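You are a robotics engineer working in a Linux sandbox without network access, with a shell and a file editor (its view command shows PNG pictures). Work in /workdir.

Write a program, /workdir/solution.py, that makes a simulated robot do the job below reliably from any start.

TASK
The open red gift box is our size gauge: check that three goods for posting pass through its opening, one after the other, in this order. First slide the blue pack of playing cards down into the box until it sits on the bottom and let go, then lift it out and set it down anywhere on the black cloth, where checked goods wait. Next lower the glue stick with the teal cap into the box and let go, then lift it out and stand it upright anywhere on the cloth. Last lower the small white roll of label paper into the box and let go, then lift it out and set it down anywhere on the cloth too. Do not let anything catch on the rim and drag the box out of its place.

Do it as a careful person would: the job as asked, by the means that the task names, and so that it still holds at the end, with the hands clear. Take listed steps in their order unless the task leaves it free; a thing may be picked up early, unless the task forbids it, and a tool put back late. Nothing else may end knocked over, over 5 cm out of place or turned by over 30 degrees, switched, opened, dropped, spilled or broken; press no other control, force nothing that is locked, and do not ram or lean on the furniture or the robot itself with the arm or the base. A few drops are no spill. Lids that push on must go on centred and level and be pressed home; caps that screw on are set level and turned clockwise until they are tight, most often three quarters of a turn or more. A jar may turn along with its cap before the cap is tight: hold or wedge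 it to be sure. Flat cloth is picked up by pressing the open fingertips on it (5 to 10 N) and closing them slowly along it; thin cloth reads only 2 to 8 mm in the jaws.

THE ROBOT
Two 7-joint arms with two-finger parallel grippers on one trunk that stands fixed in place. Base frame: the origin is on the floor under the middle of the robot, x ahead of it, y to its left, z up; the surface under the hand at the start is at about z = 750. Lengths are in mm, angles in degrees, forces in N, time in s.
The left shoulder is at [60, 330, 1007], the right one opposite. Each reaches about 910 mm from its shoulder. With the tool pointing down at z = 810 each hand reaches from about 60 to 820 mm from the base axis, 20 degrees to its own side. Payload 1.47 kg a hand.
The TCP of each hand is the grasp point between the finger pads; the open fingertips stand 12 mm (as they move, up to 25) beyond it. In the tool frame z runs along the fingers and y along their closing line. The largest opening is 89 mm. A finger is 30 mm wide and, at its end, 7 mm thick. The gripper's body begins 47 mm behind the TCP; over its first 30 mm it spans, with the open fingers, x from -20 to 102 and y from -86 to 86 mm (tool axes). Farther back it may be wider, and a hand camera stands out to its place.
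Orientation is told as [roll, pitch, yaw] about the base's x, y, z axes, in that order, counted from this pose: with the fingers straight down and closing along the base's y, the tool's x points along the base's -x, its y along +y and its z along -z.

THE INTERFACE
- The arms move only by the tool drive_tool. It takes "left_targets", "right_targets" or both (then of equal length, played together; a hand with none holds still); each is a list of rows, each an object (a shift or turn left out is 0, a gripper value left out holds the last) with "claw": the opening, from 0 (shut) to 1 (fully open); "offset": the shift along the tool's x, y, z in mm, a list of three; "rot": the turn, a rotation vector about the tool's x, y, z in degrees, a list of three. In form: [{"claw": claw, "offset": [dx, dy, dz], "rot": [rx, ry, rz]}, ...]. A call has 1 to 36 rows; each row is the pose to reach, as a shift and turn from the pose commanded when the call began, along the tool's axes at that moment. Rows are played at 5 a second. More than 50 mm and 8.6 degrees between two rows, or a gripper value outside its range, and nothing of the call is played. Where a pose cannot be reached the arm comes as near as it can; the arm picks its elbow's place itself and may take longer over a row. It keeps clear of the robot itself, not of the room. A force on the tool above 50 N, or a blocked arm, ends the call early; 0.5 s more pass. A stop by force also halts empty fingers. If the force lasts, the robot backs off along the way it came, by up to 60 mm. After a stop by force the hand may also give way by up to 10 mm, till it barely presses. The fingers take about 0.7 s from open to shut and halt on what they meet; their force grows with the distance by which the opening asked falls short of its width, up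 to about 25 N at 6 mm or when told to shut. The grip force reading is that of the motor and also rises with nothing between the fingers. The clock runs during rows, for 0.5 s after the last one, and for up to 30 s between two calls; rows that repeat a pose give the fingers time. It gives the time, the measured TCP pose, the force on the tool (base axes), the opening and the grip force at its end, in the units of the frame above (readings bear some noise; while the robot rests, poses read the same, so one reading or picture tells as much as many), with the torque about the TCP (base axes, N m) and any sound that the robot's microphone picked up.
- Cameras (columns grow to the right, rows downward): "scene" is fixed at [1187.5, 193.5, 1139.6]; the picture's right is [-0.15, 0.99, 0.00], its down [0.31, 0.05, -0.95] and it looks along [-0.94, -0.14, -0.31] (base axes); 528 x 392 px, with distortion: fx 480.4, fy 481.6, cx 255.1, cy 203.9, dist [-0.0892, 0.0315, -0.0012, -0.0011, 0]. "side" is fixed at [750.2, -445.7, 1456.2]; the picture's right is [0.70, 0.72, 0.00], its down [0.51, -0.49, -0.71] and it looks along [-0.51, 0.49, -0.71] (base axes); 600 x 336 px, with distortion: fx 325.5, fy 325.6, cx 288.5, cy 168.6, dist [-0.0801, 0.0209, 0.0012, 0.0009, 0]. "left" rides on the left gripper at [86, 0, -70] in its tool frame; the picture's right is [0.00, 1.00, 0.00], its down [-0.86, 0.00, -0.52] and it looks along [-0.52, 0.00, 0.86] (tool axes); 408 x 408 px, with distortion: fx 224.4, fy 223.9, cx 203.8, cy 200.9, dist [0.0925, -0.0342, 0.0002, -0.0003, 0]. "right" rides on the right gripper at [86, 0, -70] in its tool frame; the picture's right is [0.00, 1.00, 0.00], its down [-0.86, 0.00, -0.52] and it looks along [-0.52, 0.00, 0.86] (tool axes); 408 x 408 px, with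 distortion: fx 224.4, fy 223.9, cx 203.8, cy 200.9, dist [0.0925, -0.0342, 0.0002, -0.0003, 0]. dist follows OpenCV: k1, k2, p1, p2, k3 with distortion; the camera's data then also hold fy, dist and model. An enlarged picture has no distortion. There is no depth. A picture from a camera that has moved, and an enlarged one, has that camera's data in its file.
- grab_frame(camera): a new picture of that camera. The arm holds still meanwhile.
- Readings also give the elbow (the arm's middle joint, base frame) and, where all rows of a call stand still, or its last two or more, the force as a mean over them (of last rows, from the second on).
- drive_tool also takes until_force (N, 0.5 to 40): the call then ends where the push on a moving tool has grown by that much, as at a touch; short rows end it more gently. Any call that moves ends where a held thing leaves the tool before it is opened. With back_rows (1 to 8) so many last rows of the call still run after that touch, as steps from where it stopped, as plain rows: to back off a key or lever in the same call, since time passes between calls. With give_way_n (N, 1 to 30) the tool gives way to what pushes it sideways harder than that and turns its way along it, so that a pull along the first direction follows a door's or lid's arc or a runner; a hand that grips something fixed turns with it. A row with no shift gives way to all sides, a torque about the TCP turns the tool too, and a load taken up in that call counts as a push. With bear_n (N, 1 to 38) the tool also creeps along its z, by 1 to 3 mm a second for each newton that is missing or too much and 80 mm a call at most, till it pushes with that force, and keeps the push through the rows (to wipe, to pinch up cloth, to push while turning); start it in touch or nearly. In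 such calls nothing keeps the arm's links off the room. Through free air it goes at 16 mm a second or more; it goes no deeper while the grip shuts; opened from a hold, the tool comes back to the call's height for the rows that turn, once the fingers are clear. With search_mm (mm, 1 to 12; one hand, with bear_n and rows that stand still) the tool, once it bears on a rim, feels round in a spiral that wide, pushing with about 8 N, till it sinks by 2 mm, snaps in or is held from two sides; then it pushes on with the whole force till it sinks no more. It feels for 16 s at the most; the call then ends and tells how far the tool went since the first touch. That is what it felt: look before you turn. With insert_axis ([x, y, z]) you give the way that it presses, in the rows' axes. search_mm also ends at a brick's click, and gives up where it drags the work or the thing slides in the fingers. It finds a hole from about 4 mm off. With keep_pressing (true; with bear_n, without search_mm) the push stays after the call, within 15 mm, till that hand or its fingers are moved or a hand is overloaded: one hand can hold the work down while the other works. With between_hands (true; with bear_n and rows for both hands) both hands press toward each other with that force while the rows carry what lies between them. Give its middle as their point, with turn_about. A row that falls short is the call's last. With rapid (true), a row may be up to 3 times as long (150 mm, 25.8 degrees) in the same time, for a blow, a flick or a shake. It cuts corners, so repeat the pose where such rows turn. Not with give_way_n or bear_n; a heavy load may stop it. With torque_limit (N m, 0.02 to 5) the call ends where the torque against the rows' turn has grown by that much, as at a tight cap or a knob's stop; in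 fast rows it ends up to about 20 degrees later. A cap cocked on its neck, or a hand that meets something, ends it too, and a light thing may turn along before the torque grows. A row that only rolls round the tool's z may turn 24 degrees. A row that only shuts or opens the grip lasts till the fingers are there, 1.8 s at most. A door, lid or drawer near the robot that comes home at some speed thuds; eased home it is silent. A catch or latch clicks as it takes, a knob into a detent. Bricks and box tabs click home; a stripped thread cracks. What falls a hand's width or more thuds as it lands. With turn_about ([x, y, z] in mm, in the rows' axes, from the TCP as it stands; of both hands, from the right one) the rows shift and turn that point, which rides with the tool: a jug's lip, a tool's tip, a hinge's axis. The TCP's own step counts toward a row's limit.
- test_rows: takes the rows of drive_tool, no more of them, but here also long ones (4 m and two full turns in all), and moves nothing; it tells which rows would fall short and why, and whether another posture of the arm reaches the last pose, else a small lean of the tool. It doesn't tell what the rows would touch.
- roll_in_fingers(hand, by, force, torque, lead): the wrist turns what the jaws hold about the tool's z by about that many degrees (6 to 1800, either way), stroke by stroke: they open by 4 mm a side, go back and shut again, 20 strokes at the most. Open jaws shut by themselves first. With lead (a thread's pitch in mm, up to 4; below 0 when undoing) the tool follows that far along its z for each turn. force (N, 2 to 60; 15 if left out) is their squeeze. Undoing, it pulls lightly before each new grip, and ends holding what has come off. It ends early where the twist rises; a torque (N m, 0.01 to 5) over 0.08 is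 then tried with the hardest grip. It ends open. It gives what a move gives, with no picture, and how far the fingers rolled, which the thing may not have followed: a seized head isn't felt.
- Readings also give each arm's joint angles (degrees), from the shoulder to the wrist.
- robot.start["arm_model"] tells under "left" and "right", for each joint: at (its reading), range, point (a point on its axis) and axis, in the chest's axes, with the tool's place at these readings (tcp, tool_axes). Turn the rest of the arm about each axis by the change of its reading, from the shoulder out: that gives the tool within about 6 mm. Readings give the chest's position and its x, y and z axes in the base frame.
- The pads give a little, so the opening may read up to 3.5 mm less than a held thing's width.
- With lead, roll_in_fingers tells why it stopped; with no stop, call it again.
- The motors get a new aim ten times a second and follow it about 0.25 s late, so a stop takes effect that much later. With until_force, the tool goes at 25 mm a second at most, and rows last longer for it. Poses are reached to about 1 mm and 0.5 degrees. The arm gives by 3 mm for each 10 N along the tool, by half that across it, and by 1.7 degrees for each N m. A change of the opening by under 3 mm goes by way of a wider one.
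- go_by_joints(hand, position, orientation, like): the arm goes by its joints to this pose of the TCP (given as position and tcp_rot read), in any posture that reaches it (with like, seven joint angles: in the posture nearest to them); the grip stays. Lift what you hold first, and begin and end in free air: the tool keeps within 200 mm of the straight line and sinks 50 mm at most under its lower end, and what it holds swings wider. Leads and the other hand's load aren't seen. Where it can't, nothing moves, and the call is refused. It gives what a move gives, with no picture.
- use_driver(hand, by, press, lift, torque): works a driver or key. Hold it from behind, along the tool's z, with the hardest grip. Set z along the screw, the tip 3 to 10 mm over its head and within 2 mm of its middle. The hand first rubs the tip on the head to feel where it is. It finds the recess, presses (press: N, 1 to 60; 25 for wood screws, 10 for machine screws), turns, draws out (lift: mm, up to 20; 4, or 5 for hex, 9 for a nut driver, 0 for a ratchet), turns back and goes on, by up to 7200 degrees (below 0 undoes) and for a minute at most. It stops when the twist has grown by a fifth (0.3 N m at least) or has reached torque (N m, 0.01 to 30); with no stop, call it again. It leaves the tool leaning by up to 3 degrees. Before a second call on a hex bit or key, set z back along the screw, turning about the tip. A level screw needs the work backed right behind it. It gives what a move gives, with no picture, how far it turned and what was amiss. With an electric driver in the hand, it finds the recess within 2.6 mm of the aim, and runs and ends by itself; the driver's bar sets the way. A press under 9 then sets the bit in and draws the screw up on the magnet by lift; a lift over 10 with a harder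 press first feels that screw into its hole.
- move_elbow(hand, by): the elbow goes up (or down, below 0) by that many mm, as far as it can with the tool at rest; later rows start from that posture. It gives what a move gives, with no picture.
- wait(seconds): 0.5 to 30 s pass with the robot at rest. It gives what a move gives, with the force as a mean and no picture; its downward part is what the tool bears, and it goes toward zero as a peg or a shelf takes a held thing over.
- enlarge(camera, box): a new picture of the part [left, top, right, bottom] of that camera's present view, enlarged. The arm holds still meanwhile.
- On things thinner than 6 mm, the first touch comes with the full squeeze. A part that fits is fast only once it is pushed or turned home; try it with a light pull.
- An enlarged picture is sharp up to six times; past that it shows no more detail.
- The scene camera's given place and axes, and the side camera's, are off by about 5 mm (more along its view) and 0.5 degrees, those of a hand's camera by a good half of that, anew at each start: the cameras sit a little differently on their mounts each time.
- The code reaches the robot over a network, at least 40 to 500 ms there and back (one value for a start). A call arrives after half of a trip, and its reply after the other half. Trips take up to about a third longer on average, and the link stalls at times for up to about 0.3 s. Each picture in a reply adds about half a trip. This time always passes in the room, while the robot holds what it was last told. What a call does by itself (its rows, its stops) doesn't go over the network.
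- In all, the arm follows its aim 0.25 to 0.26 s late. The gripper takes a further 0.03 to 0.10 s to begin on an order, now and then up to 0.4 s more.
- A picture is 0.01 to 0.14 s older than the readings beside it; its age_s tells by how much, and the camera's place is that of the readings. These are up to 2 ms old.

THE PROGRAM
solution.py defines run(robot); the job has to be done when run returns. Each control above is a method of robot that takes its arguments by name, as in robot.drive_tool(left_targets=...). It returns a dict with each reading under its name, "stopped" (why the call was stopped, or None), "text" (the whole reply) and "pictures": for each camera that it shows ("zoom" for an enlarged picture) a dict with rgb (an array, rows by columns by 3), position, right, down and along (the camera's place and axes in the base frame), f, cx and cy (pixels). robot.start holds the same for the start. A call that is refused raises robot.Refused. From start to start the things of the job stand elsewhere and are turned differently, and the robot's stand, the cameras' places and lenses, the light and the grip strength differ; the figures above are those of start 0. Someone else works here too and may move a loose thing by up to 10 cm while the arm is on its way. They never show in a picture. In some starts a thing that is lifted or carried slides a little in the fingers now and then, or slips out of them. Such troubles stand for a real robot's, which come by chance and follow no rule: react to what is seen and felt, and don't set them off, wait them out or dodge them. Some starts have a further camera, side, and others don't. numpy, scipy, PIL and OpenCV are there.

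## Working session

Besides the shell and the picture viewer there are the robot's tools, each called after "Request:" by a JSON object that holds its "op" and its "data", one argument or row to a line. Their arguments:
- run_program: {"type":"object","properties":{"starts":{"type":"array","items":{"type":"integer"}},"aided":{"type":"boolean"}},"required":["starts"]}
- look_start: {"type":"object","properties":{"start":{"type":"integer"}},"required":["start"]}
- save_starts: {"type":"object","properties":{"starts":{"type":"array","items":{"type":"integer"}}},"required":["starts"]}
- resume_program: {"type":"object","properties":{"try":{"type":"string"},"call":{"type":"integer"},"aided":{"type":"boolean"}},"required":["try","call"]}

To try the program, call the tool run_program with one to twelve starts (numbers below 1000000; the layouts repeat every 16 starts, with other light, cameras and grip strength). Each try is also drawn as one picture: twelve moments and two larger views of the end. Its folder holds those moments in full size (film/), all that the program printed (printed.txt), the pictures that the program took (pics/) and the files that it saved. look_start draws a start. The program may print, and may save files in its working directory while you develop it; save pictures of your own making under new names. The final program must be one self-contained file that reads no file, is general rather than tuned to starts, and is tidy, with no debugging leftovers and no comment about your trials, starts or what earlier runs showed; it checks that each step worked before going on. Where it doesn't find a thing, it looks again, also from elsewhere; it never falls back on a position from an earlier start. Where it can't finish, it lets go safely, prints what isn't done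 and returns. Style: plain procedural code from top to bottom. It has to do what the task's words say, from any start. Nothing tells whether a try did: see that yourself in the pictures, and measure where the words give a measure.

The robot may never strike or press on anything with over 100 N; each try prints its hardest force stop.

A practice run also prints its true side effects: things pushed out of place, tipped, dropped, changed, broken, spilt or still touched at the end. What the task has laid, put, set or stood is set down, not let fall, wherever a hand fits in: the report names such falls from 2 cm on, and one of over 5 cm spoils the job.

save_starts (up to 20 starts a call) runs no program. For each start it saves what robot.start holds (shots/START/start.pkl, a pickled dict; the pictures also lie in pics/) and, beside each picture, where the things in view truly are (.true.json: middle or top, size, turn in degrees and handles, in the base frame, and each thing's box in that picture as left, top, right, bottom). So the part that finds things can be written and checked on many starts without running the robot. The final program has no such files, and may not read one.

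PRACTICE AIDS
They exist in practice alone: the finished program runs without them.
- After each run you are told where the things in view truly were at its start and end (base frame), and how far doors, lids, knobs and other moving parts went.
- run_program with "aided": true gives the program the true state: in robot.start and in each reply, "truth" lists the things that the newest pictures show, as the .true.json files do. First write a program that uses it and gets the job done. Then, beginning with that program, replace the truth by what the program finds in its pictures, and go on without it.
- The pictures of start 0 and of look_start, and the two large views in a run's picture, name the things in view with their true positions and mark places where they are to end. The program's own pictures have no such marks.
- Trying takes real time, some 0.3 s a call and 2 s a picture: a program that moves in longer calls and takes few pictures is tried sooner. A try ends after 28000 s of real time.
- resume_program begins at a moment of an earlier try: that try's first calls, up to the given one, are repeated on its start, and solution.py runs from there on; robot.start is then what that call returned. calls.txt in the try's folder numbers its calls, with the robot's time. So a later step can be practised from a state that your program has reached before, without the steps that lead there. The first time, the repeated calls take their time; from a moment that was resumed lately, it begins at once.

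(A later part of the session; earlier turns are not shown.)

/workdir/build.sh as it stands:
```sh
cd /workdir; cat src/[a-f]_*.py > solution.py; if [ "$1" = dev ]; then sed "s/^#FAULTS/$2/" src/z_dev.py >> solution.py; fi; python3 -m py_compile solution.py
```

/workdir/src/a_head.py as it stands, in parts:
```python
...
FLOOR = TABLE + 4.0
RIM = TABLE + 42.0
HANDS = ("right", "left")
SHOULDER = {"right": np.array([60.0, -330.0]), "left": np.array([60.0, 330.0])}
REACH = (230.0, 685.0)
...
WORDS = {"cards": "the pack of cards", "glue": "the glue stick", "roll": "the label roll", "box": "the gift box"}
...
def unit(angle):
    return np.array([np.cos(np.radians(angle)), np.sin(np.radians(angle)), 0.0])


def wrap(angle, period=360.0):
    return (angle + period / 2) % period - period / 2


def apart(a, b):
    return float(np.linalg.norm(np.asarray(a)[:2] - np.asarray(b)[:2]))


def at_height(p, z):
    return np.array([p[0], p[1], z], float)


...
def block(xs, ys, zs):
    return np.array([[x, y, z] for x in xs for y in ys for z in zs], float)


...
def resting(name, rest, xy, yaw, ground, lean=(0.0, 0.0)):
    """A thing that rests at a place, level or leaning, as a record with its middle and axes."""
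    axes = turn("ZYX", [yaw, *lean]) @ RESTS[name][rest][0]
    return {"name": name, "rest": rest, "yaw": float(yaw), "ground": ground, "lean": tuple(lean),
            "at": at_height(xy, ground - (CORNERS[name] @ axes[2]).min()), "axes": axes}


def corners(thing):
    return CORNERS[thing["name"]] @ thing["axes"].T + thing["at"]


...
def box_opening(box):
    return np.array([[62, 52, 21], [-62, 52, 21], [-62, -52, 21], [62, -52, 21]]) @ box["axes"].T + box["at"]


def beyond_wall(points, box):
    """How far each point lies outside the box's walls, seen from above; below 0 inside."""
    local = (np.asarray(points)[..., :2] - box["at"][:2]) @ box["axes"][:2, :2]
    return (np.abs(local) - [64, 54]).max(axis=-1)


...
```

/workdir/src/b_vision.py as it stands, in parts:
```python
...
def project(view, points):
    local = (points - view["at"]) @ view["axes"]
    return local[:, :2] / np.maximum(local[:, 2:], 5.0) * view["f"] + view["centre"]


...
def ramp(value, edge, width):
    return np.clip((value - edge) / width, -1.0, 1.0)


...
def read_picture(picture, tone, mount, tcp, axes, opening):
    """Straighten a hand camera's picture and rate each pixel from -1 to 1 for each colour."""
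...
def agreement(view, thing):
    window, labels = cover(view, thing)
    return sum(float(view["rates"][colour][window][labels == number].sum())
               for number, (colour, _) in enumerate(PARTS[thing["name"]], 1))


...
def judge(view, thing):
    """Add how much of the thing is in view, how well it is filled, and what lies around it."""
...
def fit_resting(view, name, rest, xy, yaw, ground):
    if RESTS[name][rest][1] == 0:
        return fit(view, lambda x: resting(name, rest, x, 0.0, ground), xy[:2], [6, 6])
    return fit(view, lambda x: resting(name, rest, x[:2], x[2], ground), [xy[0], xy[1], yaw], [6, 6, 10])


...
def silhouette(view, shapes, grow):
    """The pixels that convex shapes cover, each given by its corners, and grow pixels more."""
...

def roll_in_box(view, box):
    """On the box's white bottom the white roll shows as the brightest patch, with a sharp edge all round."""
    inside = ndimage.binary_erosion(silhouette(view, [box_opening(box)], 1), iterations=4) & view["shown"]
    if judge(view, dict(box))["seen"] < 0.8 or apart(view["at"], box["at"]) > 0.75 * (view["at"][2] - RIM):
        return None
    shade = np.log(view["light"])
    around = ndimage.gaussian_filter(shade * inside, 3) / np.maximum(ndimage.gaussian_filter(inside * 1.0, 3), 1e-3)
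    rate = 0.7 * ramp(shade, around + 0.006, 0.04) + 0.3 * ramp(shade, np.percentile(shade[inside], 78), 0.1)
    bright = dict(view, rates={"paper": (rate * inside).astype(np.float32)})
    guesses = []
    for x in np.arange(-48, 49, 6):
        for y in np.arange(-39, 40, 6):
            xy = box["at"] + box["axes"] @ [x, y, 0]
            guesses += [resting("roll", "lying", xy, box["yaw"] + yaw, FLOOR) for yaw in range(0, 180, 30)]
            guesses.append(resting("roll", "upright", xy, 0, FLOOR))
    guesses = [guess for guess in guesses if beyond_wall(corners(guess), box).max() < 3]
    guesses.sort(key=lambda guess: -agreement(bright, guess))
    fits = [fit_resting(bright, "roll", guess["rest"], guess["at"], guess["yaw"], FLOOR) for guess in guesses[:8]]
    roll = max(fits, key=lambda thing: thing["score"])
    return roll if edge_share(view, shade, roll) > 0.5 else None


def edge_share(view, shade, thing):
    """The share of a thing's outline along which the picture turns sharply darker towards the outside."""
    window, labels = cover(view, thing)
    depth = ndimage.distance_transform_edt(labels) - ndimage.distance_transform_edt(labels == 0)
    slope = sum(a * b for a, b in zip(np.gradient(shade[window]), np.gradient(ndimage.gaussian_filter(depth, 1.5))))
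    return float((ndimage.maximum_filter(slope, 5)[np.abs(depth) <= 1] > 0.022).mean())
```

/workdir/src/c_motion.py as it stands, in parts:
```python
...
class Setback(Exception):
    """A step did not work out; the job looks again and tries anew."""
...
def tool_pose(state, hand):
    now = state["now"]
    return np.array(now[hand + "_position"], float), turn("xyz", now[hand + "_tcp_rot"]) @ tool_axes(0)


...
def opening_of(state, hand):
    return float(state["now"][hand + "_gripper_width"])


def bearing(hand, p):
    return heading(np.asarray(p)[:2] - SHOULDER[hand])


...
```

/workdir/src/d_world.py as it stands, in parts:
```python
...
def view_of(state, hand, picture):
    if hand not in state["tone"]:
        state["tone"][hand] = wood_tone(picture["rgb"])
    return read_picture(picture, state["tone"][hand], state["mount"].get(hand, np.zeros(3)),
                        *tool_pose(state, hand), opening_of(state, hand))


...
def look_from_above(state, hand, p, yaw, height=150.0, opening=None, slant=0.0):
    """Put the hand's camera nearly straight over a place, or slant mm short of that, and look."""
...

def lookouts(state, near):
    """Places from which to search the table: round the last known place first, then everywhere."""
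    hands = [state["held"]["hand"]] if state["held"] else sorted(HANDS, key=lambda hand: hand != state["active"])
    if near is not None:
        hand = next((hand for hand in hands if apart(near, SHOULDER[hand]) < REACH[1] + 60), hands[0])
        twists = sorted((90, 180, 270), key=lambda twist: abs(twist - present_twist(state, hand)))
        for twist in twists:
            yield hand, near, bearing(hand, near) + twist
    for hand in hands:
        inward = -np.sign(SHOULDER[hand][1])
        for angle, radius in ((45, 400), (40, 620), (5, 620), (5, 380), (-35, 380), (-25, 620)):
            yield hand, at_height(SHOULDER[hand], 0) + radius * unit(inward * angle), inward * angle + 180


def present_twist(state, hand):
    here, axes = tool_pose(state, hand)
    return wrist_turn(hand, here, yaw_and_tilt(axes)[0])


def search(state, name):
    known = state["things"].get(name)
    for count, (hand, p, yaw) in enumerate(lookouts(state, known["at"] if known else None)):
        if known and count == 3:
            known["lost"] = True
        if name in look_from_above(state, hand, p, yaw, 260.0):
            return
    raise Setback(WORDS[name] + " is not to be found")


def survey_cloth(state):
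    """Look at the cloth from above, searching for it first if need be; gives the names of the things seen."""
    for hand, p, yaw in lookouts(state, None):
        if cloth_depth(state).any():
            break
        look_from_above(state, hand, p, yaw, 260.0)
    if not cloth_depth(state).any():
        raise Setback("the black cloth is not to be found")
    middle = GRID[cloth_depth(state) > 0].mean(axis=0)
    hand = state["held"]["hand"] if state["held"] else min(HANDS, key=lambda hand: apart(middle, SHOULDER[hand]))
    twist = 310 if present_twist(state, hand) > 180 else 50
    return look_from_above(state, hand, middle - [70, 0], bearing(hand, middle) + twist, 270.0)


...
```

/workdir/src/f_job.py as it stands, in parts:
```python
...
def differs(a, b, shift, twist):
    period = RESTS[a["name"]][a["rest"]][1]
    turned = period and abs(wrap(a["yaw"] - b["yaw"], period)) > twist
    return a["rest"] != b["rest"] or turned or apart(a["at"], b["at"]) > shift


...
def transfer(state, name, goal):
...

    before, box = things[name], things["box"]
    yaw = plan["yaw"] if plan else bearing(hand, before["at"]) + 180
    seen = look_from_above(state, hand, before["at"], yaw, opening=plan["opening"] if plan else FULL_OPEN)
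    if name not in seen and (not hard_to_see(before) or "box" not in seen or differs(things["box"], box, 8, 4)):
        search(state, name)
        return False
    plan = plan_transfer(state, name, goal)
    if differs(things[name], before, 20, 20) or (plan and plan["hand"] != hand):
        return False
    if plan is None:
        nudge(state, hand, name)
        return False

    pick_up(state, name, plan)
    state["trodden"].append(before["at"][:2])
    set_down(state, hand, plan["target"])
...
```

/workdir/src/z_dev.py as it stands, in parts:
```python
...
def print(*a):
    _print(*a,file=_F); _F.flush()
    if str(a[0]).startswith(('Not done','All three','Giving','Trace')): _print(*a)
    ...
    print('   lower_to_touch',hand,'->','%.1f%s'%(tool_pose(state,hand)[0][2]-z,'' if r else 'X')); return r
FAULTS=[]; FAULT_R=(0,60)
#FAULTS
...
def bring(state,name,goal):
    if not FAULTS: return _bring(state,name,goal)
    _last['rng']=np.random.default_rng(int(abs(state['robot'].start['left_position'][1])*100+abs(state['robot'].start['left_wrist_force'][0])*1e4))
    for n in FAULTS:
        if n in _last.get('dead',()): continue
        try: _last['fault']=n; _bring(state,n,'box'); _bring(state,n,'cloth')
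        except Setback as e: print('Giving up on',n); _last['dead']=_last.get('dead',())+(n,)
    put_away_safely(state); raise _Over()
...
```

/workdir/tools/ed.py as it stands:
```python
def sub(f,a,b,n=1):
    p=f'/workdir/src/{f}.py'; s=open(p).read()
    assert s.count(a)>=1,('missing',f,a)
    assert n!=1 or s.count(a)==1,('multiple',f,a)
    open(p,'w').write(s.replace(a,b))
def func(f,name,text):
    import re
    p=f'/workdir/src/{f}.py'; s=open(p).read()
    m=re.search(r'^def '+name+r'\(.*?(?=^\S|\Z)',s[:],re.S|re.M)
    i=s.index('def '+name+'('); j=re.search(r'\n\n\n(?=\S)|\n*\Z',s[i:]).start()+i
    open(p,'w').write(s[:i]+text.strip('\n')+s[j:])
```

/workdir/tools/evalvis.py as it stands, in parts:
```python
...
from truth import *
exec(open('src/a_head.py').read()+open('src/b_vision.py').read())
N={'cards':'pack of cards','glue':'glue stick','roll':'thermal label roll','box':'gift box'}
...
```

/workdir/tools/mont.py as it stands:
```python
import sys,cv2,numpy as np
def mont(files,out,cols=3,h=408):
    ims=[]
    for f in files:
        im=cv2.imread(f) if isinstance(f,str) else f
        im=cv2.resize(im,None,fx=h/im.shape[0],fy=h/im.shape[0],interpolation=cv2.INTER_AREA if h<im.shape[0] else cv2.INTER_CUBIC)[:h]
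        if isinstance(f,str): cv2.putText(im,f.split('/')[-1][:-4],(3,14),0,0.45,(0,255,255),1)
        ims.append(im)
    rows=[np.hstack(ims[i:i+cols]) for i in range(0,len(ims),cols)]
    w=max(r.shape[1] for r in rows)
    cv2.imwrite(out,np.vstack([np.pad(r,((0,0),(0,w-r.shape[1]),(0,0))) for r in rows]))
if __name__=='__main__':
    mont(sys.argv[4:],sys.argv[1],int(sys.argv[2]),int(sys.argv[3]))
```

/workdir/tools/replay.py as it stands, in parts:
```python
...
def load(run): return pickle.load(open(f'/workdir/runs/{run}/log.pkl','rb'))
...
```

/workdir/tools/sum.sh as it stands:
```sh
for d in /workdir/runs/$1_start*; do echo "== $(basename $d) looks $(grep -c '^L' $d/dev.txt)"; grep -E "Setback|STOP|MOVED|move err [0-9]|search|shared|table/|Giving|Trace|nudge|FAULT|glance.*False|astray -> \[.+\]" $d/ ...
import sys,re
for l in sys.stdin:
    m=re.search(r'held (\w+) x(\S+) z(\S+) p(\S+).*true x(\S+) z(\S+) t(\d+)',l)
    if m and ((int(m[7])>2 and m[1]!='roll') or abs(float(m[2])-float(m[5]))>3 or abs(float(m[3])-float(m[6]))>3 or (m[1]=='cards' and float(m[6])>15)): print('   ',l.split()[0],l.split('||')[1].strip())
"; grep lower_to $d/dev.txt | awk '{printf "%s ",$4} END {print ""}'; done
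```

```bash
cd /workdir; sh tools/sum.sh 012; grep -h glance runs/012*/dev.txt | awk '{print $10,$13,$15,$17}' | sort | tr '\n' ';'
```

```text
== 012_start10 looks 37
   #19 STOP 36.7 stopped in row 7 (right hand): the held thing left the tool; the commanded pose is now the
Setback: the pack of cards slipped out of the fingers
   search cards -> None 
   search cards -> None 
    L15 held cards x1.1 z25.3 p0.0 (true x0.3 z26.3 t1)
    L30 held roll x0.9 z12.8 p0.0 (true x1.8 z18.8 t1)
0.0 -0.5 0.2 -0.6 6.0 -0.9 
== 012_start12 looks 41
   #10 move err 4.3 [ 609. -282. 1010.] [16.3, 15.1, -13.5, 91.9, 4.1, 73.4, -2.8]
   search roll -> None 
   search roll -> None 
0.3 -0.4 0.0 -1.0 0.1 -0.6 
== 012_start13 looks 39
   #36 STOP 63.1 stopped in row 7 (right hand): the held thing left the tool; the commanded pose is now the
Setback: the pack of cards slipped out of the fingers
   MOVED cards [386.0, 51.0, 763.0] -> [382.0, 50.0, 763.0] 22.0 0
   search cards -> None 
   #115 STOP 200.4 stopped in row 19 (left hand): the held thing left the tool; the commanded pose is now the
Setback: the label roll slipped out of the fingers
   MOVED roll [451.0, 253.0, 766.0] -> [360.0, 35.0, 770.0] 136.0 119
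   search roll -> None 
   search roll -> None 
0.2 -0.9 0.1 -0.9 0.2 -0.7 
== 012_start14 looks 61
   search roll -> None 
   #124 STOP 250.1 stopped in row 18 (left hand): the held thing left the tool; the commanded pose is now the
Setback: the label roll slipped out of the fingers
   MOVED roll [446.0, 505.0, 766.0] -> [495.0, 86.0, 780.0] -67.0 90
   search roll -> None 
Setback: the fingers met something above the label roll
   MOVED roll [495.0, 86.0, 780.0] -> [475.0, 62.0, 780.0] 25.0 90
   search roll -> None 
Giving up: the label roll could not be brought to the cloth
-0.1 1.9 0.3 -0.2 -0.1 
== 012_start15 looks 35
   #35 move err 3.5 [ 280. -560. 1040.] [8.0, -43.1, -38.2, 132.2, -25.5, 84.9, 4.6]
   search roll -> None 
    L15 held cards x-0.7 z22.4 p0.0 (true x-1.8 z21.9 t2)
2.7 -0.4 -0.1 -1.2 0.1 -0.5 
== 012_start9 looks 50
   #5 move err 4.4 [ 280. -560. 1040.] [5.0, -44.0, -36.4, 133.6, -24.6, 84.2, -84.1]
   #22 STOP 52.3 stopped in row 16 (left hand): the held thing left the tool; the commanded pose is now the
Setback: the pack of cards slipped out of the fingers
   MOVED cards [389.0, -237.0, 759.0] -> [543.0, 28.0, 759.0] 118.0 0
   search cards -> None 
   plan cards cloth -> left shared/flat yaw-102 tilt0 open82 v6.6
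   plan cards cloth -> left shared/flat yaw-101 tilt0 open82 v6.7
   #68 move err 3.6 [ 280.  560. 1040.] [-22.6, -34.0, -18.7, 134.2, -10.2, 78.6, 90.9]
   #81 STOP 170.3 stopped in row 6 (right hand): the held thing left the tool; the commanded pose is now the
Setback: the pack of cards slipped out of the fingers
   search cards -> None 
   plan glue box -> right shared/upright yaw165 tilt0 open49 v14.5
   #121 move err 3.8 [ 280. -560. 1040.] [-13.7, -36.0, -25.1, 133.9, -14.5, 79.9, 30.9]
   plan roll cloth -> left shared/lying yaw79 tilt0 open55 v13.9
    L28 held glue x-0.2 z24.7 p0.0 (true x1.6 z29.9 t1)
0.2 2.7 -0.8 4.9 2.7 -0.6 0.1 0.1 -1.1 
cards 0.87 0.5 1.00;cards 0.87 1.0 1.00;cards 0.88 0.7 1.00;cards 0.89 0.6 1.00;cards 0.89 1.3 1.00;cards 0.89 1.6 1.00;cards 0.89 2.8 1.00;cards 0.91 1.0 1.00;cards 0.93 0.2 1.00;cards 0.93 0.7 1.00;cards 0.93 2.5 1.00;cards 0.93 2.6 1.00;cards 0.94 0.8 1.00;cards 0.94 1.1 1.00;cards 0.94 1.5 1.00;cards 0.95 1.0 1.00;cards 0.97 2.2 1.00;glue 0.77 1.5 1.00;glue 0.80 1.1 1.00;glue 0.83 0.3 1.00;glue 0.86 1.5 1.00;glue 0.88 1.6 1.00;glue 0.89 2.0 1.00;glue 0.90 0.3 1.00;glue 0.92 2.8 1.00;glue 0.93 0.9 1.00;glue 0.93 1.2 1.00;glue 0.95 0.5 1.00;glue 0.95 1.3 1.00;glue 0.95 1.6 1.00;roll 0.84 1.4 1.00;roll 0.96 0.8 1.00;roll 0.98 1.0 1.00;roll 0.99 4.7 1.00;roll 1.00 0.3 1.00;roll 1.00 0.4 1.00;roll 1.00 0.6 1.00;
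```

```bash
cd /workdir; grep -n "#124 STOP" runs/012_start14/dev.txt; sed -n '/#124 STOP/,$p' runs/012_start14/dev.txt | cut -c1-170 | head -70
```

```text
57:   #124 STOP 250.1 stopped in row 18 (left hand): the held thing left the tool; the commanded pose is now the
   #124 STOP 250.1 stopped in row 18 (left hand): the held thing left the tool; the commanded pose is now the
Setback: the label roll slipped out of the fingers
L35 #128 256s l [438, 112, 1009] w37 | box 2,-1 -0° | roll/upright 1,-1
   MOVED roll [446.0, 505.0, 766.0] -> [495.0, 86.0, 780.0] -67.0 90
   search roll -> None 
   plan roll box -> left box/upright yaw165 tilt0 open55 v12.2
L36 #130 259s l [443, 99, 900] w55 | box 2,-1 -0° | roll/upright 1,-1
   plan roll box -> left box/upright yaw165 tilt0 open55 v13.1
Setback: the fingers met something above the label roll
L37 #136 270s l [436, 119, 1010] w55 | box 2,-2 -1° | roll/upright 1,-1
   MOVED roll [495.0, 86.0, 780.0] -> [475.0, 62.0, 780.0] 25.0 90
   search roll -> None 
   plan roll box -> left box/upright yaw165 tilt0 open42 v6.1
L38 #138 272s l [423, 75, 900] w42 | box 0,-1 -1° | roll/upright 0,-0
   plan roll box -> left box/upright yaw165 tilt0 open42 v6.2
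L39 #146 288s l [499, 76, 872] w32 | box 2,-1 -0° || held roll x-0.6 z3.0 p0.0 (true x-1.2 z2.5 t90)
   lower_to_touch left -> -0.1
L40 #153 301s l [447, 89, 900] w46 | box 2,-1 -0° | roll 0,11 dz-10 82°
   bring roll box -> None 
   plan roll cloth -> left cloth/lying yaw-118 tilt0 open47 v8.6
L41 #155 306s l [473, 41, 900] w47 | box 1,0 -0° | roll/upright 1,-1
   plan roll cloth -> left cloth/upright yaw165 tilt0 open55 v13.5
L42 #157 310s l [448, 88, 900] w55 | box 1,-1 -0° | roll 0,12 dz-10 83°
   plan roll cloth -> left cloth/lying yaw243 tilt0 open47 v8.5
L43 #159 315s l [473, 39, 899] w47 | box 2,0 -0° | roll/upright 1,-1
   plan roll cloth -> left cloth/upright yaw165 tilt0 open55 v13.4
L44 #161 320s l [448, 89, 900] w55 | box 2,-1 -0° | roll 1,12 dz-10 85°
   plan roll cloth -> left cloth/lying yaw-115 tilt0 open47 v8.6
L45 #163 324s l [476, 39, 900] w47 | box 1,0 -0° | roll/upright 1,-1
   plan roll cloth -> left cloth/upright yaw165 tilt0 open55 v13.4
L46 #165 329s l [447, 90, 900] w55 | box 2,-1 -1° | roll 1,11 dz-10 83°
   plan roll cloth -> left cloth/lying yaw243 tilt0 open47 v8.6
L47 #167 333s l [474, 39, 900] w47 | box 1,0 -0° | roll/upright 1,-1
   plan roll cloth -> left cloth/upright yaw165 tilt0 open55 v13.4
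L48 #169 338s l [447, 89, 900] w55 | box 2,-1 -0° | roll 0,12 dz-10 84°
   plan roll cloth -> left cloth/lying yaw244 tilt0 open47 v8.6
L49 #171 342s l [476, 39, 900] w47 | box 1,0 -0° | roll/upright 1,-1
   plan roll cloth -> left cloth/upright yaw165 tilt0 open55 v13.5
L50 #173 347s l [448, 88, 900] w55 | box 1,-1 -0° | roll 0,12 dz-10 82°
   plan roll cloth -> left cloth/lying yaw-118 tilt0 open47 v8.5
L51 #175 351s l [474, 40, 900] w47 | box 1,0 -1° | roll/upright 1,-1
   plan roll cloth -> left cloth/upright yaw165 tilt0 open55 v13.5
L52 #177 356s l [448, 89, 900] w55 | box 2,-1 -0° | roll 0,12 dz-10 83°
   plan roll cloth -> left cloth/lying yaw-117 tilt0 open47 v8.5
L53 #179 360s l [474, 40, 900] w47 | box 1,0 -0° | roll/upright 1,-1
   plan roll cloth -> left cloth/upright yaw165 tilt0 open55 v13.5
L54 #181 365s l [447, 89, 900] w55 | box 2,-1 -0° | roll 1,11 dz-10 83°
   plan roll cloth -> left cloth/lying yaw-117 tilt0 open47 v8.6
L55 #183 370s l [475, 39, 900] w47 | box 1,0 -0° | roll/upright 1,-1
   plan roll cloth -> left cloth/upright yaw165 tilt0 open55 v13.5
L56 #185 374s l [447, 89, 900] w55 | box 2,-1 -0° | roll 0,12 dz-10 84°
   plan roll cloth -> left cloth/lying yaw-116 tilt0 open47 v8.6
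L57 #187 379s l [476, 38, 900] w47 | box 1,0 -1° | roll/upright 1,-1
   plan roll cloth -> left cloth/upright yaw165 tilt0 open55 v13.5
L58 #189 383s l [447, 90, 900] w55 | box 1,-1 -0° | roll -0,12 dz-10 82°
   plan roll cloth -> left cloth/lying yaw-118 tilt0 open47 v8.4
L59 #191 388s l [472, 39, 900] w47 | box 1,0 -0° | roll/upright 1,-1
   plan roll cloth -> left cloth/upright yaw165 tilt0 open55 v13.5
L60 #193 392s l [448, 89, 900] w55 | box 2,-1 -0° | roll -0,12 dz-10 82°
   plan roll cloth -> left cloth/lying yaw-118 tilt0 open47 v8.4
Giving up: the label roll could not be brought to the cloth
Not done: bringing the label roll to the cloth
move err rms 1.0 max 3.2
```

```bash
cd /workdir; cat tools/evalroll.py; python3 tools/replay.py 012_start14 35r 36r 37r 38r 40r 40 41r 41
```

```text
import sys; sys.path.insert(0,'/workdir/tools')
from replay import *
import replay as R
for run in sys.argv[1:]:
  L=load(run); o=run; n=0; m=0
  for i,l in enumerate(L):
    st=l['state']; k=l['truth'].get('roll'); b=st['things'].get('box'); hand=l['hand']
    if not b or st['held'] or hand not in st['mount']: continue
    view=read_picture(l['pic'],st['tone'][hand],st['mount'][hand],*tool_pose(st,hand),opening_of(st,hand))
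    inb=k and in_box(k['centre'],b)
    other_in=any(in_box(t['centre'],b) for q,t in l['truth'].items() if q in('cards','glue'))
    if other_in or (inb and n>5): continue
    es=R.edge_share; got=[]
    R.edge_share=lambda v,s,t:(got.append((es(v,s,t),t)),got[-1][0])[1]
    roll_in_box(view,b); R.edge_share=es
    if not got: continue
    e,t=got[0]; n+=bool(inb)
    o+=' | %d '%i+('%s err%.0f/%.0f° e%.2f s%.0f'%(t['rest'][0],apart(t['at'],k['centre']),wrap(t['yaw']-k['yaw'],180),e,t['score']) if inb else 'EMPTY e%.2f s%.0f'%(e,t['score']))
  print(o)
35 {'box': ['flat', 1.0, 0.89, 0.0, 1.0], 'roll': ['upright', 1.0, 0.74, 0.11, 1.0]}
36 {'box': ['flat', 1.0, 0.9, 0.0, 1.0], 'roll': ['upright', 1.0, 0.64, 0.07, 1.0]}
37 {'box': ['flat', 0.98, 0.89, 0.0, 1.0], 'roll': ['upright', 1.0, 0.7, 0.02, 1.0]}
38 {'box': ['flat', 0.85, 0.92, 0.0, 1.0], 'roll': ['upright', 1.0, 0.68, 0.01, 1.0]}
40 {'box': ['flat', 1.0, 0.9, 0.0, 1.0], 'roll': ['lying', 1.0, 0.61, 0.49, 1.0]}
40 {'box': ['flat', 1.0, 0.9, 0.0, 1.0], 'roll': ['lying', 1.0, 0.61, 0.49, 1.0]}
41 {'box': ['flat', 1.0, 0.91, 0.0, 1.0], 'roll': ['upright', 1.0, 0.59, 0.16, 1.0]}
41 {'box': ['flat', 1.0, 0.91, 0.0, 1.0], 'roll': ['upright', 1.0, 0.59, 0.16, 1.0]}
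```

View /workdir/out/a.png

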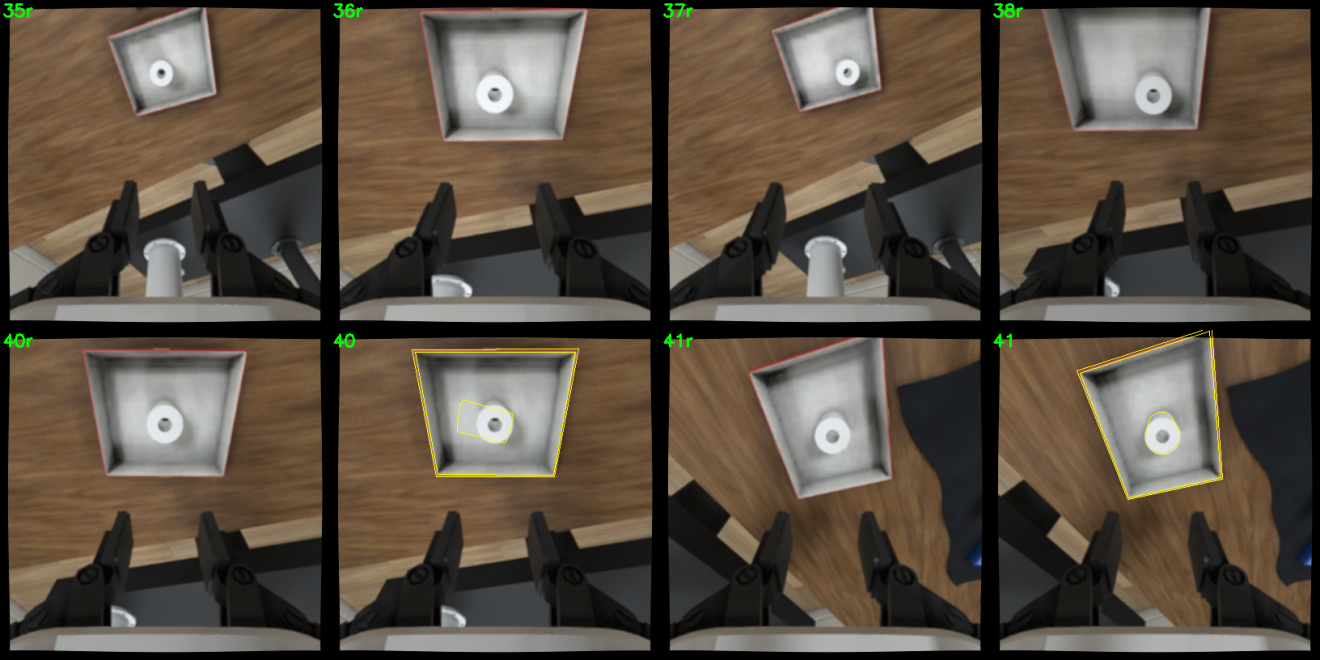

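```bash
cd /workdir; cat > tools/evalcore.py <<'E'
import sys,glob,os; sys.path.insert(0,'/workdir/tools')
from replay import *
def core(view,box,shade):
    places = block(np.arange(-48, 49, 1.5), np.arange(-39, 40, 1.5), (FLOOR + 52 - box["at"][2],)) @ box["axes"].T + box["at"]
    def ring(radius):
        return np.array([ndimage.map_coordinates(shade, project(view, places + radius * unit(a)).T[::-1], order=1, mode="nearest") for a in range(0, 360, 30)])
    contrast = np.minimum(ring(9).min(axis=0), ring(12.5).min(axis=0)) - ring(4).mean(axis=0)
    i=contrast.argmax(); return contrast[i],places[i]
res={}
for d in sorted(glob.glob('/workdir/runs/0*/log.pkl')):
  run=d.split('/')[-2]
  if run<'006': continue
  L=load(run); cnt={}
  for i,l in enumerate(L):
    st=l['state']; k=l['truth'].get('roll'); b=l['truth'].get('box'); hand=l['hand']; B=st['things'].get('box')
    if not b or not B or st['held'] or hand not in st['mount'] or apart(b['centre'],B['at'])>6: continue
    inb=k and beyond_wall(np.array(k['centre']),B)<0
    if any(beyond_wall(np.array(t['centre']),B)<20 for q,t in l['truth'].items() if q in('cards','glue')): continue
    kind='empty' if not inb else 'up' if k['centre'][2]>777 else 'lie'
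    view=read_picture(l['pic'],st['tone'][hand],st['mount'][hand],*tool_pose(st,hand),opening_of(st,hand))
    if judge(view,dict(B))['seen']<0.6: continue
    ang=np.degrees(np.arctan2(apart(view['at'],B['at']),view['at'][2]-RIM))
    if ang>40: continue
    cnt[kind]=cnt.get(kind,0)+1
    if cnt[kind]>(14 if kind=='up' else 6): continue
    c,p=core(view,B,np.log(view['light']))
    res.setdefault(kind,[]).append((round(float(c),2),round(apart(p,k['centre']),1) if inb else 0,int(ang),int(view['at'][2]),run,i))
for kind,r in res.items():
    r.sort(reverse=kind!='up'); print(kind,len(r)); print(*r[:30 if kind=='up' else 8],sep='\n')
print(sorted(x[1] for x in res['up']))
E
python3 tools/evalcore.py
```

```text
lie 88
(0.42, 54.5, 9, 972, '012_start12', 36)
(0.39, 55.6, 10, 969, '009_start1', 16)
(0.37, 55.0, 10, 969, '009_start1', 15)
(0.35, 50.5, 26, 969, '009_start1', 17)
(0.34, 57.0, 30, 968, '009_start1', 13)
(0.34, 54.0, 10, 971, '010_start1', 14)
(0.33, 54.8, 9, 970, '012_start12', 35)
(0.33, 52.5, 8, 970, '007_start7', 30)
empty 10
(0.22, 0, 21, 1080, '007_start4', 31)
(0.19, 0, 16, 1081, '008_start0', 38)
(0.16, 0, 11, 1079, '008_start3', 24)
(0.1, 0, 3, 1073, '008_start3', 55)
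(0.06, 0, 35, 974, '007_start9', 44)
(0.03, 0, 39, 964, '008_start3', 28)
(0.01, 0, 14, 1081, '010_start1', 63)
(-0.01, 0, 39, 971, '007_start7', 27)
up 28
(0.4, 2.0, 13, 972, '012_start14', 41)
(0.4, 2.5, 12, 972, '012_start14', 43)
(0.41, 1.7, 4, 970, '010_start12', 29)
(0.41, 2.0, 12, 972, '012_start14', 47)
(0.41, 2.1, 13, 972, '012_start14', 49)
(0.42, 0.7, 12, 972, '012_start14', 45)
(0.43, 45.5, 5, 971, '010_start12', 31)
(0.44, 1.6, 4, 971, '010_start12', 27)
(0.48, 0.9, 4, 971, '010_start12', 25)
(0.49, 1.5, 3, 971, '010_start12', 22)
(0.5, 2.0, 12, 970, '010_start12', 21)
(0.51, 2.4, 2, 1082, '012_start14', 37)
(0.52, 3.0, 10, 972, '012_start14', 42)
(0.54, 1.9, 10, 973, '012_start14', 44)
(0.54, 1.9, 10, 973, '012_start14', 48)
(0.55, 2.0, 10, 972, '012_start14', 40)
(0.55, 2.7, 7, 972, '012_start14', 38)
(0.55, 3.3, 10, 973, '012_start14', 46)
(0.56, 2.6, 8, 973, '012_start14', 36)
(0.67, 2.6, 8, 1081, '010_start12', 20)
(0.71, 1.9, 3, 1082, '012_start14', 35)
(0.73, 2.8, 4, 1081, '010_start12', 24)
(0.78, 1.1, 0, 1079, '010_start12', 28)
(0.78, 2.9, 4, 1080, '010_start12', 19)
(0.79, 1.1, 0, 1080, '010_start12', 32)
(0.8, 1.6, 0, 1080, '010_start12', 23)
(0.81, 2.1, 0, 1080, '010_start12', 26)
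(0.84, 1.0, 0, 1081, '010_start12', 30)
[0.7, 0.9, 1.0, 1.1, 1.1, 1.5, 1.6, 1.6, 1.7, 1.9, 1.9, 1.9, 2.0, 2.0, 2.0, 2.0, 2.1, 2.1, 2.4, 2.5, 2.6, 2.6, 2.7, 2.8, 2.9, 3.0, 3.3, 45.5]
```

```bash
cd /workdir; python3 - <<'E'
s=open('tools/evalcore.py').read()
s=s.replace("""contrast = np.minimum(ring(9).min(axis=0), ring(12.5).min(axis=0)) - ring(4).mean(axis=0)""","""face = np.vstack([ring(9.5), ring(12.5)])
    contrast = face.min(axis=0) - np.ptp(face, axis=0) - ring(4).mean(axis=0)""")
s=s.replace("r[:30 if kind=='up' else 8]","r[:6]")
open('tools/evalcore.py','w').write(s)
E
python3 tools/evalcore.py
```

```text
lie 88
(-0.0, 76.5, 2, 1075, '009_start8', 9)
(-0.0, 61.9, 12, 971, '006_start0', 32)
(-0.0, 61.5, 12, 971, '006_start0', 29)
(-0.0, 50.4, 3, 1084, '012_start13', 30)
(0.0, 18.3, 25, 972, '007_start5', 31)
(-0.04, 4.5, 10, 972, '007_start5', 30)
empty 10
(0.0, 0, 35, 974, '007_start9', 44)
(-0.0, 0, 21, 1080, '007_start4', 31)
(-0.0, 0, 11, 1079, '008_start3', 24)
(-0.01, 0, 14, 1081, '010_start1', 63)
(-0.03, 0, 16, 1081, '008_start0', 38)
(-0.05, 0, 3, 1073, '008_start3', 54)
up 28
(0.17, 1.0, 5, 971, '010_start12', 31)
(0.23, 1.6, 4, 971, '010_start12', 27)
(0.24, 1.7, 4, 970, '010_start12', 29)
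(0.29, 0.9, 4, 971, '010_start12', 25)
(0.33, 2.0, 3, 971, '010_start12', 22)
(0.37, 2.0, 13, 972, '012_start14', 41)
[0.6, 0.7, 0.7, 0.9, 1.0, 1.0, 1.1, 1.1, 1.6, 1.6, 1.7, 1.9, 1.9, 1.9, 2.0, 2.0, 2.0, 2.0, 2.0, 2.0, 2.4, 2.5, 2.6, 2.6, 2.7, 2.8, 2.9, 3.0]
```

```bash
cd /workdir; cat > /tmp/e2.py <<'E'
import sys; sys.path.insert(0,'/workdir/tools')
from ed import *
func('b_vision','roll_in_box','''def roll_in_box(view, box):
    """The white roll on the box's white bottom, standing or lying; it shows only from nearly above."""
    if judge(view, dict(box))["seen"] < 0.7 or apart(view["at"], box["at"]) > 0.75 * (view["at"][2] - RIM):
        return None
    shade = np.log(view["light"])
    return standing_roll(view, box, shade) or lying_roll(view, box, shade)


def standing_roll(view, box, shade):
    """On its end the roll shows a dark core in an evenly bright ring."""
    def ring(radius):
        pixels = [project(view, tops + radius * unit(angle)).T[::-1] for angle in range(0, 360, 30)]
        return np.array([ndimage.map_coordinates(shade, each, order=1, mode="nearest") for each in pixels])

    tops = block(np.arange(-48, 49, 1.5), np.arange(-39, 40, 1.5), (FLOOR + 52,)) @ box["axes"].T + at_height(box["at"], 0)
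    face = np.vstack([ring(9.5), ring(12.5)])
    contrast = face.min(axis=0) - np.ptp(face, axis=0) - ring(4.0).mean(axis=0)
    return judge(view, resting("roll", "upright", tops[contrast.argmax()], 0, FLOOR)) if contrast.max() > 0.08 else None


def lying_roll(view, box, shade):
    """On its side the roll is the brightest patch, with a sharp edge all round."""
    inside = ndimage.binary_erosion(silhouette(view, [box_opening(box)], 1), iterations=4) & view["shown"]
    around = ndimage.gaussian_filter(shade * inside, 3) / np.maximum(ndimage.gaussian_filter(inside * 1.0, 3), 1e-3)
    rate = 0.7 * ramp(shade, around + 0.006, 0.04) + 0.3 * ramp(shade, np.percentile(shade[inside], 78), 0.1)
    bright = dict(view, rates={"paper": (rate * inside).astype(np.float32)})
    guesses = [resting("roll", "lying", box["at"] + box["axes"] @ [x, y, 0], box["yaw"] + yaw, FLOOR)
               for x, y, yaw in product(range(-48, 49, 6), range(-39, 40, 6), range(0, 180, 30))]
    guesses = [guess for guess in guesses if beyond_wall(corners(guess), box).max() < 3]
    guesses.sort(key=lambda guess: -agreement(bright, guess))
    fits = [fit_resting(bright, "roll", "lying", guess["at"], guess["yaw"], FLOOR) for guess in guesses[:8]]
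    roll = max(fits, key=lambda thing: thing["score"])
    return roll if edge_share(view, shade, roll) > 0.5 else None
''')
sub('f_job','''    if differs(things[name], before, 20, 20) or (plan and plan["hand"] != hand):''','''    if apart(things[name]["at"], before["at"]) > 45 or (plan and plan["hand"] != hand):''')
E
python3 /tmp/e2.py; cat > tools/evalroll.py <<'E'
import sys,glob,os; sys.path.insert(0,'/workdir/tools')
from replay import *
import replay as R
res={}
for d in sorted(glob.glob('/workdir/runs/0*/log.pkl')):
  run=d.split('/')[-2]
  if run<(sys.argv[1:] or ['006'])[0]: continue
  L=load(run); cnt={}
  for i,l in enumerate(L):
    st=l['state']; k=l['truth'].get('roll'); b=l['truth'].get('box'); hand=l['hand']; B=st['things'].get('box')
    if not b or not B or st['held'] or hand not in st['mount'] or apart(b['centre'],B['at'])>6 or 'glance' in l: continue
    inb=k and beyond_wall(np.array(k['centre']),B)<0
    if any(beyond_wall(np.array(t['centre']),B)<20 for q,t in l['truth'].items() if q in('cards','glue')): continue
    kind='empty' if not inb else 'up' if k['centre'][2]>777 else 'lie'
    if cnt.get(kind,0)>=6: continue
    view=view_of(st,hand,l['pic'])
    ang=np.degrees(np.arctan2(apart(view['at'],B['at']),view['at'][2]-RIM))
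    if judge(view,dict(B))['seen']<0.7 or ang>36.8: continue
    cnt[kind]=cnt.get(kind,0)+1
    es=R.edge_share; got=[0]
    R.edge_share=lambda v,s,t:(got.append(es(v,s,t)),got[-1])[1]
    t=roll_in_box(view,B); R.edge_share=es
    res.setdefault(kind,[]).append((t['rest'] if t else None,round(got[-1],2),round(apart(t['at'],k['centre']),1) if t and inb else 0,round(wrap(t['yaw']-k['yaw'],180)) if t and inb else 0,int(ang),int(view['at'][2]),run,i))
for kind,r in res.items():
    want={'up':'upright','lie':'lying','empty':None}[kind]
    bad=[x for x in r if x[0]!=want or x[2]>3.5 or (kind=='lie' and abs(x[3])>6)]
    print(kind,len(r),'bad',len(bad),'edge',np.percentile([x[1] for x in r],[0,10,50,90,100])); print(*bad,sep='\n')
E
time python3 tools/evalroll.py
```

```text
lie 88 bad 9 edge [0.57 0.98 1.   1.   1.  ]
('lying', 0.99, 7.8, -2, 25, 970, '006_start1', 34)
('lying', 0.98, 7.1, 1, 26, 966, '006_start2', 31)
('lying', 0.86, 10.7, -2, 30, 968, '009_start1', 13)
('lying', 0.98, 8.9, -2, 26, 969, '009_start1', 17)
('lying', 0.88, 11.1, -4, 30, 969, '010_start1', 12)
('lying', 0.99, 8.1, -2, 26, 969, '010_start1', 16)
('lying', 0.79, 7.0, -3, 27, 971, '010_start13', 11)
('lying', 1.0, 5.4, -1, 26, 970, '010_start13', 31)
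('lying', 0.57, 22.0, -89, 10, 973, '012_start15', 28)
empty 7 bad 2 edge [0.04  0.148 0.24  0.564 0.57 ]
('lying', 0.57, 0, 0, 11, 1079, '008_start3', 24)
('lying', 0.56, 0, 0, 14, 1081, '010_start1', 63)
up 12 bad 0 edge [0. 0. 0. 0. 0.]

real	0m28.525s
user	0m28.879s
sys	0m0.516s
```

```bash
cd /workdir; sed -n '/^L27 /,/^L32 /p' runs/012_start15/dev.txt | cut -c1-150; python3 tools/replay.py 012_start15 28r 28 29r 29
```

```text
L27 #111 222s l [445, 217, 851] w31 | box -1,0 0° || held roll x-0.9 z12.8 p0.0 (true x0.3 z12.4 t0)
   lower_to_touch left -> 0.1
L28 #120 238s l [457, 272, 901] w45 | box -1,-0 -0° | roll 17,-14 90°
   bring roll box -> None 
   plan roll cloth -> left cloth/lying yaw166 tilt0 open42 v5.8
L29 #122 243s l [409, 216, 900] w42 | box -0,-0 -0° | roll -1,1 -0°
   plan roll cloth -> left cloth/lying yaw-104 tilt0 open55 v13.5
L30 #124 247s l [429, 166, 899] w55 | box -0,0 -0° | cards 0,-0 -0° | roll -0,-1 1°
   plan roll cloth -> left cloth/lying yaw-103 tilt0 open55 v13.9
L31 #133 267s l [518, 70, 853] w31 || held roll x0.6 z11.0 p0.0 (true x0.8 z11.3 t1)
   lower_to_touch left -> -0.5
L32 #142 283s l [482, 110, 900] w51 | box -1,-1 0° | roll -0,2 -0°
28 {'box': ['flat', 1.0, 0.91, 0.0, 1.0], 'roll': ['lying', 1.0, 0.64, 0.48, 1.0]}
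28 {'box': ['flat', 1.0, 0.91, 0.0, 1.0], 'roll': ['lying', 1.0, 0.64, 0.48, 1.0]}
29 {'box': ['flat', 1.0, 0.91, 0.0, 1.0], 'roll': ['lying', 1.0, 0.91, 0.23, 1.0]}
29 {'box': ['flat', 1.0, 0.91, 0.0, 1.0], 'roll': ['lying', 1.0, 0.91, 0.23, 1.0]}
```

View /workdir/out/a.png

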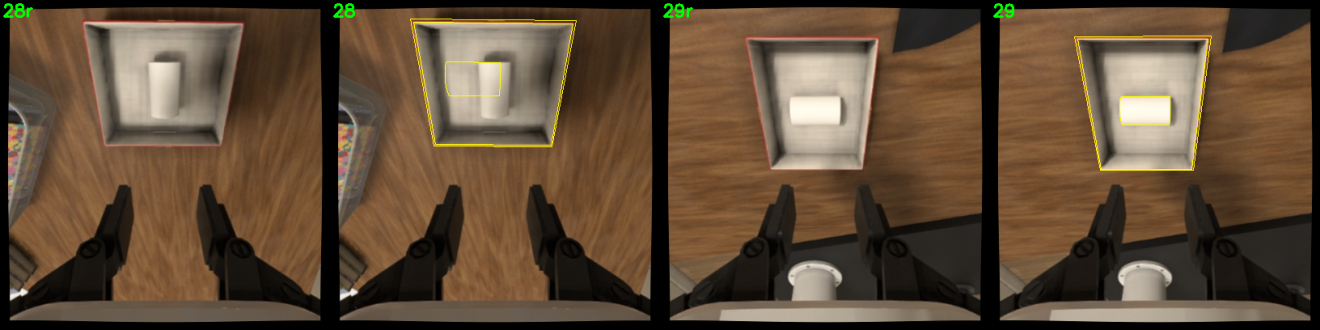

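```bash
cd /workdir; cat > /tmp/e3.py <<'E'
import sys; sys.path.insert(0,'/workdir/tools')
from ed import *
func('b_vision','lying_roll','''def lying_roll(view, box, shade):
    """On its side the roll is a bright patch with a sharp edge all round."""
    inside = ndimage.binary_erosion(silhouette(view, [box_opening(box)], 1), iterations=4) & view["shown"]
    around = ndimage.gaussian_filter(shade * inside, 3) / np.maximum(ndimage.gaussian_filter(inside * 1.0, 3), 1e-3)
    rate = 0.7 * ramp(shade, around + 0.006, 0.04) + 0.3 * ramp(shade, np.percentile(shade[inside], 78), 0.1)
    bright = dict(view, rates={"paper": (rate * inside).astype(np.float32)})
    fits = []
    for yaw in box["yaw"] + np.arange(0, 180, 20):
        guesses = [resting("roll", "lying", box["at"] + box["axes"] @ [x, y, 0], yaw, FLOOR)
                   for x, y in product(range(-48, 49, 6), range(-36, 37, 6))]
        guesses = [guess for guess in guesses if beyond_wall(corners(guess), box).max() < 3]
        guesses.sort(key=lambda guess: agreement(bright, guess) * edge_share(view, shade, guess))
        roll = fit_resting(bright, "roll", "lying", guesses[-1]["at"], yaw, FLOOR)
        if edge_share(view, shade, roll) > 0.68:
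            fits.append(roll)
    return max(fits, key=lambda roll: roll["score"], default=None)
''')
sub('b_vision','> 0.75 * (view["at"][2] - RIM)','> 0.45 * (view["at"][2] - RIM)')
E
python3 /tmp/e3.py; sed -i 's/ang>36.8/ang>24.2/; s/round(got\[-1\],2)/round(R.edge_share(view,np.log(view["light"]),t),2) if t else 0/' tools/evalroll.py; time python3 tools/evalroll.py
```

```text
lie 72 bad 0 edge [0.79 0.99 1.   1.   1.  ]

empty 6 bad 0 edge [0. 0. 0. 0. 0.]

up 12 bad 0 edge [0.74  0.964 1.    1.    1.   ]

real	1m41.128s
user	1m40.499s
sys	0m1.167s
```

```bash
cd /workdir; cat > /tmp/e4.py <<'E'
import sys; sys.path.insert(0,'/workdir/tools')
from ed import *
func('d_world','lookouts','''def lookouts(state, likely):
    """Places from which to search the table: over the likely places first, from three sides, then everywhere."""
    hands = [state["held"]["hand"]] if state["held"] else sorted(HANDS, key=lambda hand: hand != state["active"])
    twists = sorted((90, 180, 270), key=lambda twist: abs(twist - present_twist(state, hands[0])))
    for twist, p in product(twists, likely):
        hand = next((hand for hand in hands if apart(p, SHOULDER[hand]) < REACH[1] + 30), None)
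        hand = hand or min(hands, key=lambda hand: apart(p, SHOULDER[hand]))
        yield hand, p, bearing(hand, p) + twist
    for hand in hands:
        inward = -np.sign(SHOULDER[hand][1])
        for angle, radius in ((45, 400), (40, 620), (5, 620), (5, 380), (-35, 380), (-25, 620)):
            yield hand, at_height(SHOULDER[hand], 0) + radius * unit(inward * angle), inward * angle + 180
''')
func('d_world','search','''def search(state, name):
    """Look for a thing where it was last, in the box if that is close by, and then all over the table."""
    known, box = state["things"].get(name), state["things"].get("box")
    likely = [known["at"]] if known else []
    if known and box and 40 < apart(known["at"], box["at"]) < 200:
        likely.append(box["at"])
    for count, (hand, p, yaw) in enumerate(lookouts(state, likely)):
        if known and count == 3:
            known["lost"] = True
        if name in look_from_above(state, hand, p, yaw, 260.0):
            return
    raise Setback(WORDS[name] + " is not to be found")
''')
sub('d_world','lookouts(state, None)','lookouts(state, [])')
sub('z_dev',"default_rng(int(","default_rng(SEED+int(")
sub('z_dev',"FAULTS=[]; FAULT_R=(0,60)","FAULTS=[]; FAULT_R=(0,60); SEED=0")
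E
python3 /tmp/e4.py; sh build.sh dev "FAULTS=['roll','cards']*4; FAULT_R=(15,70)"
```

```text
(no output)
```

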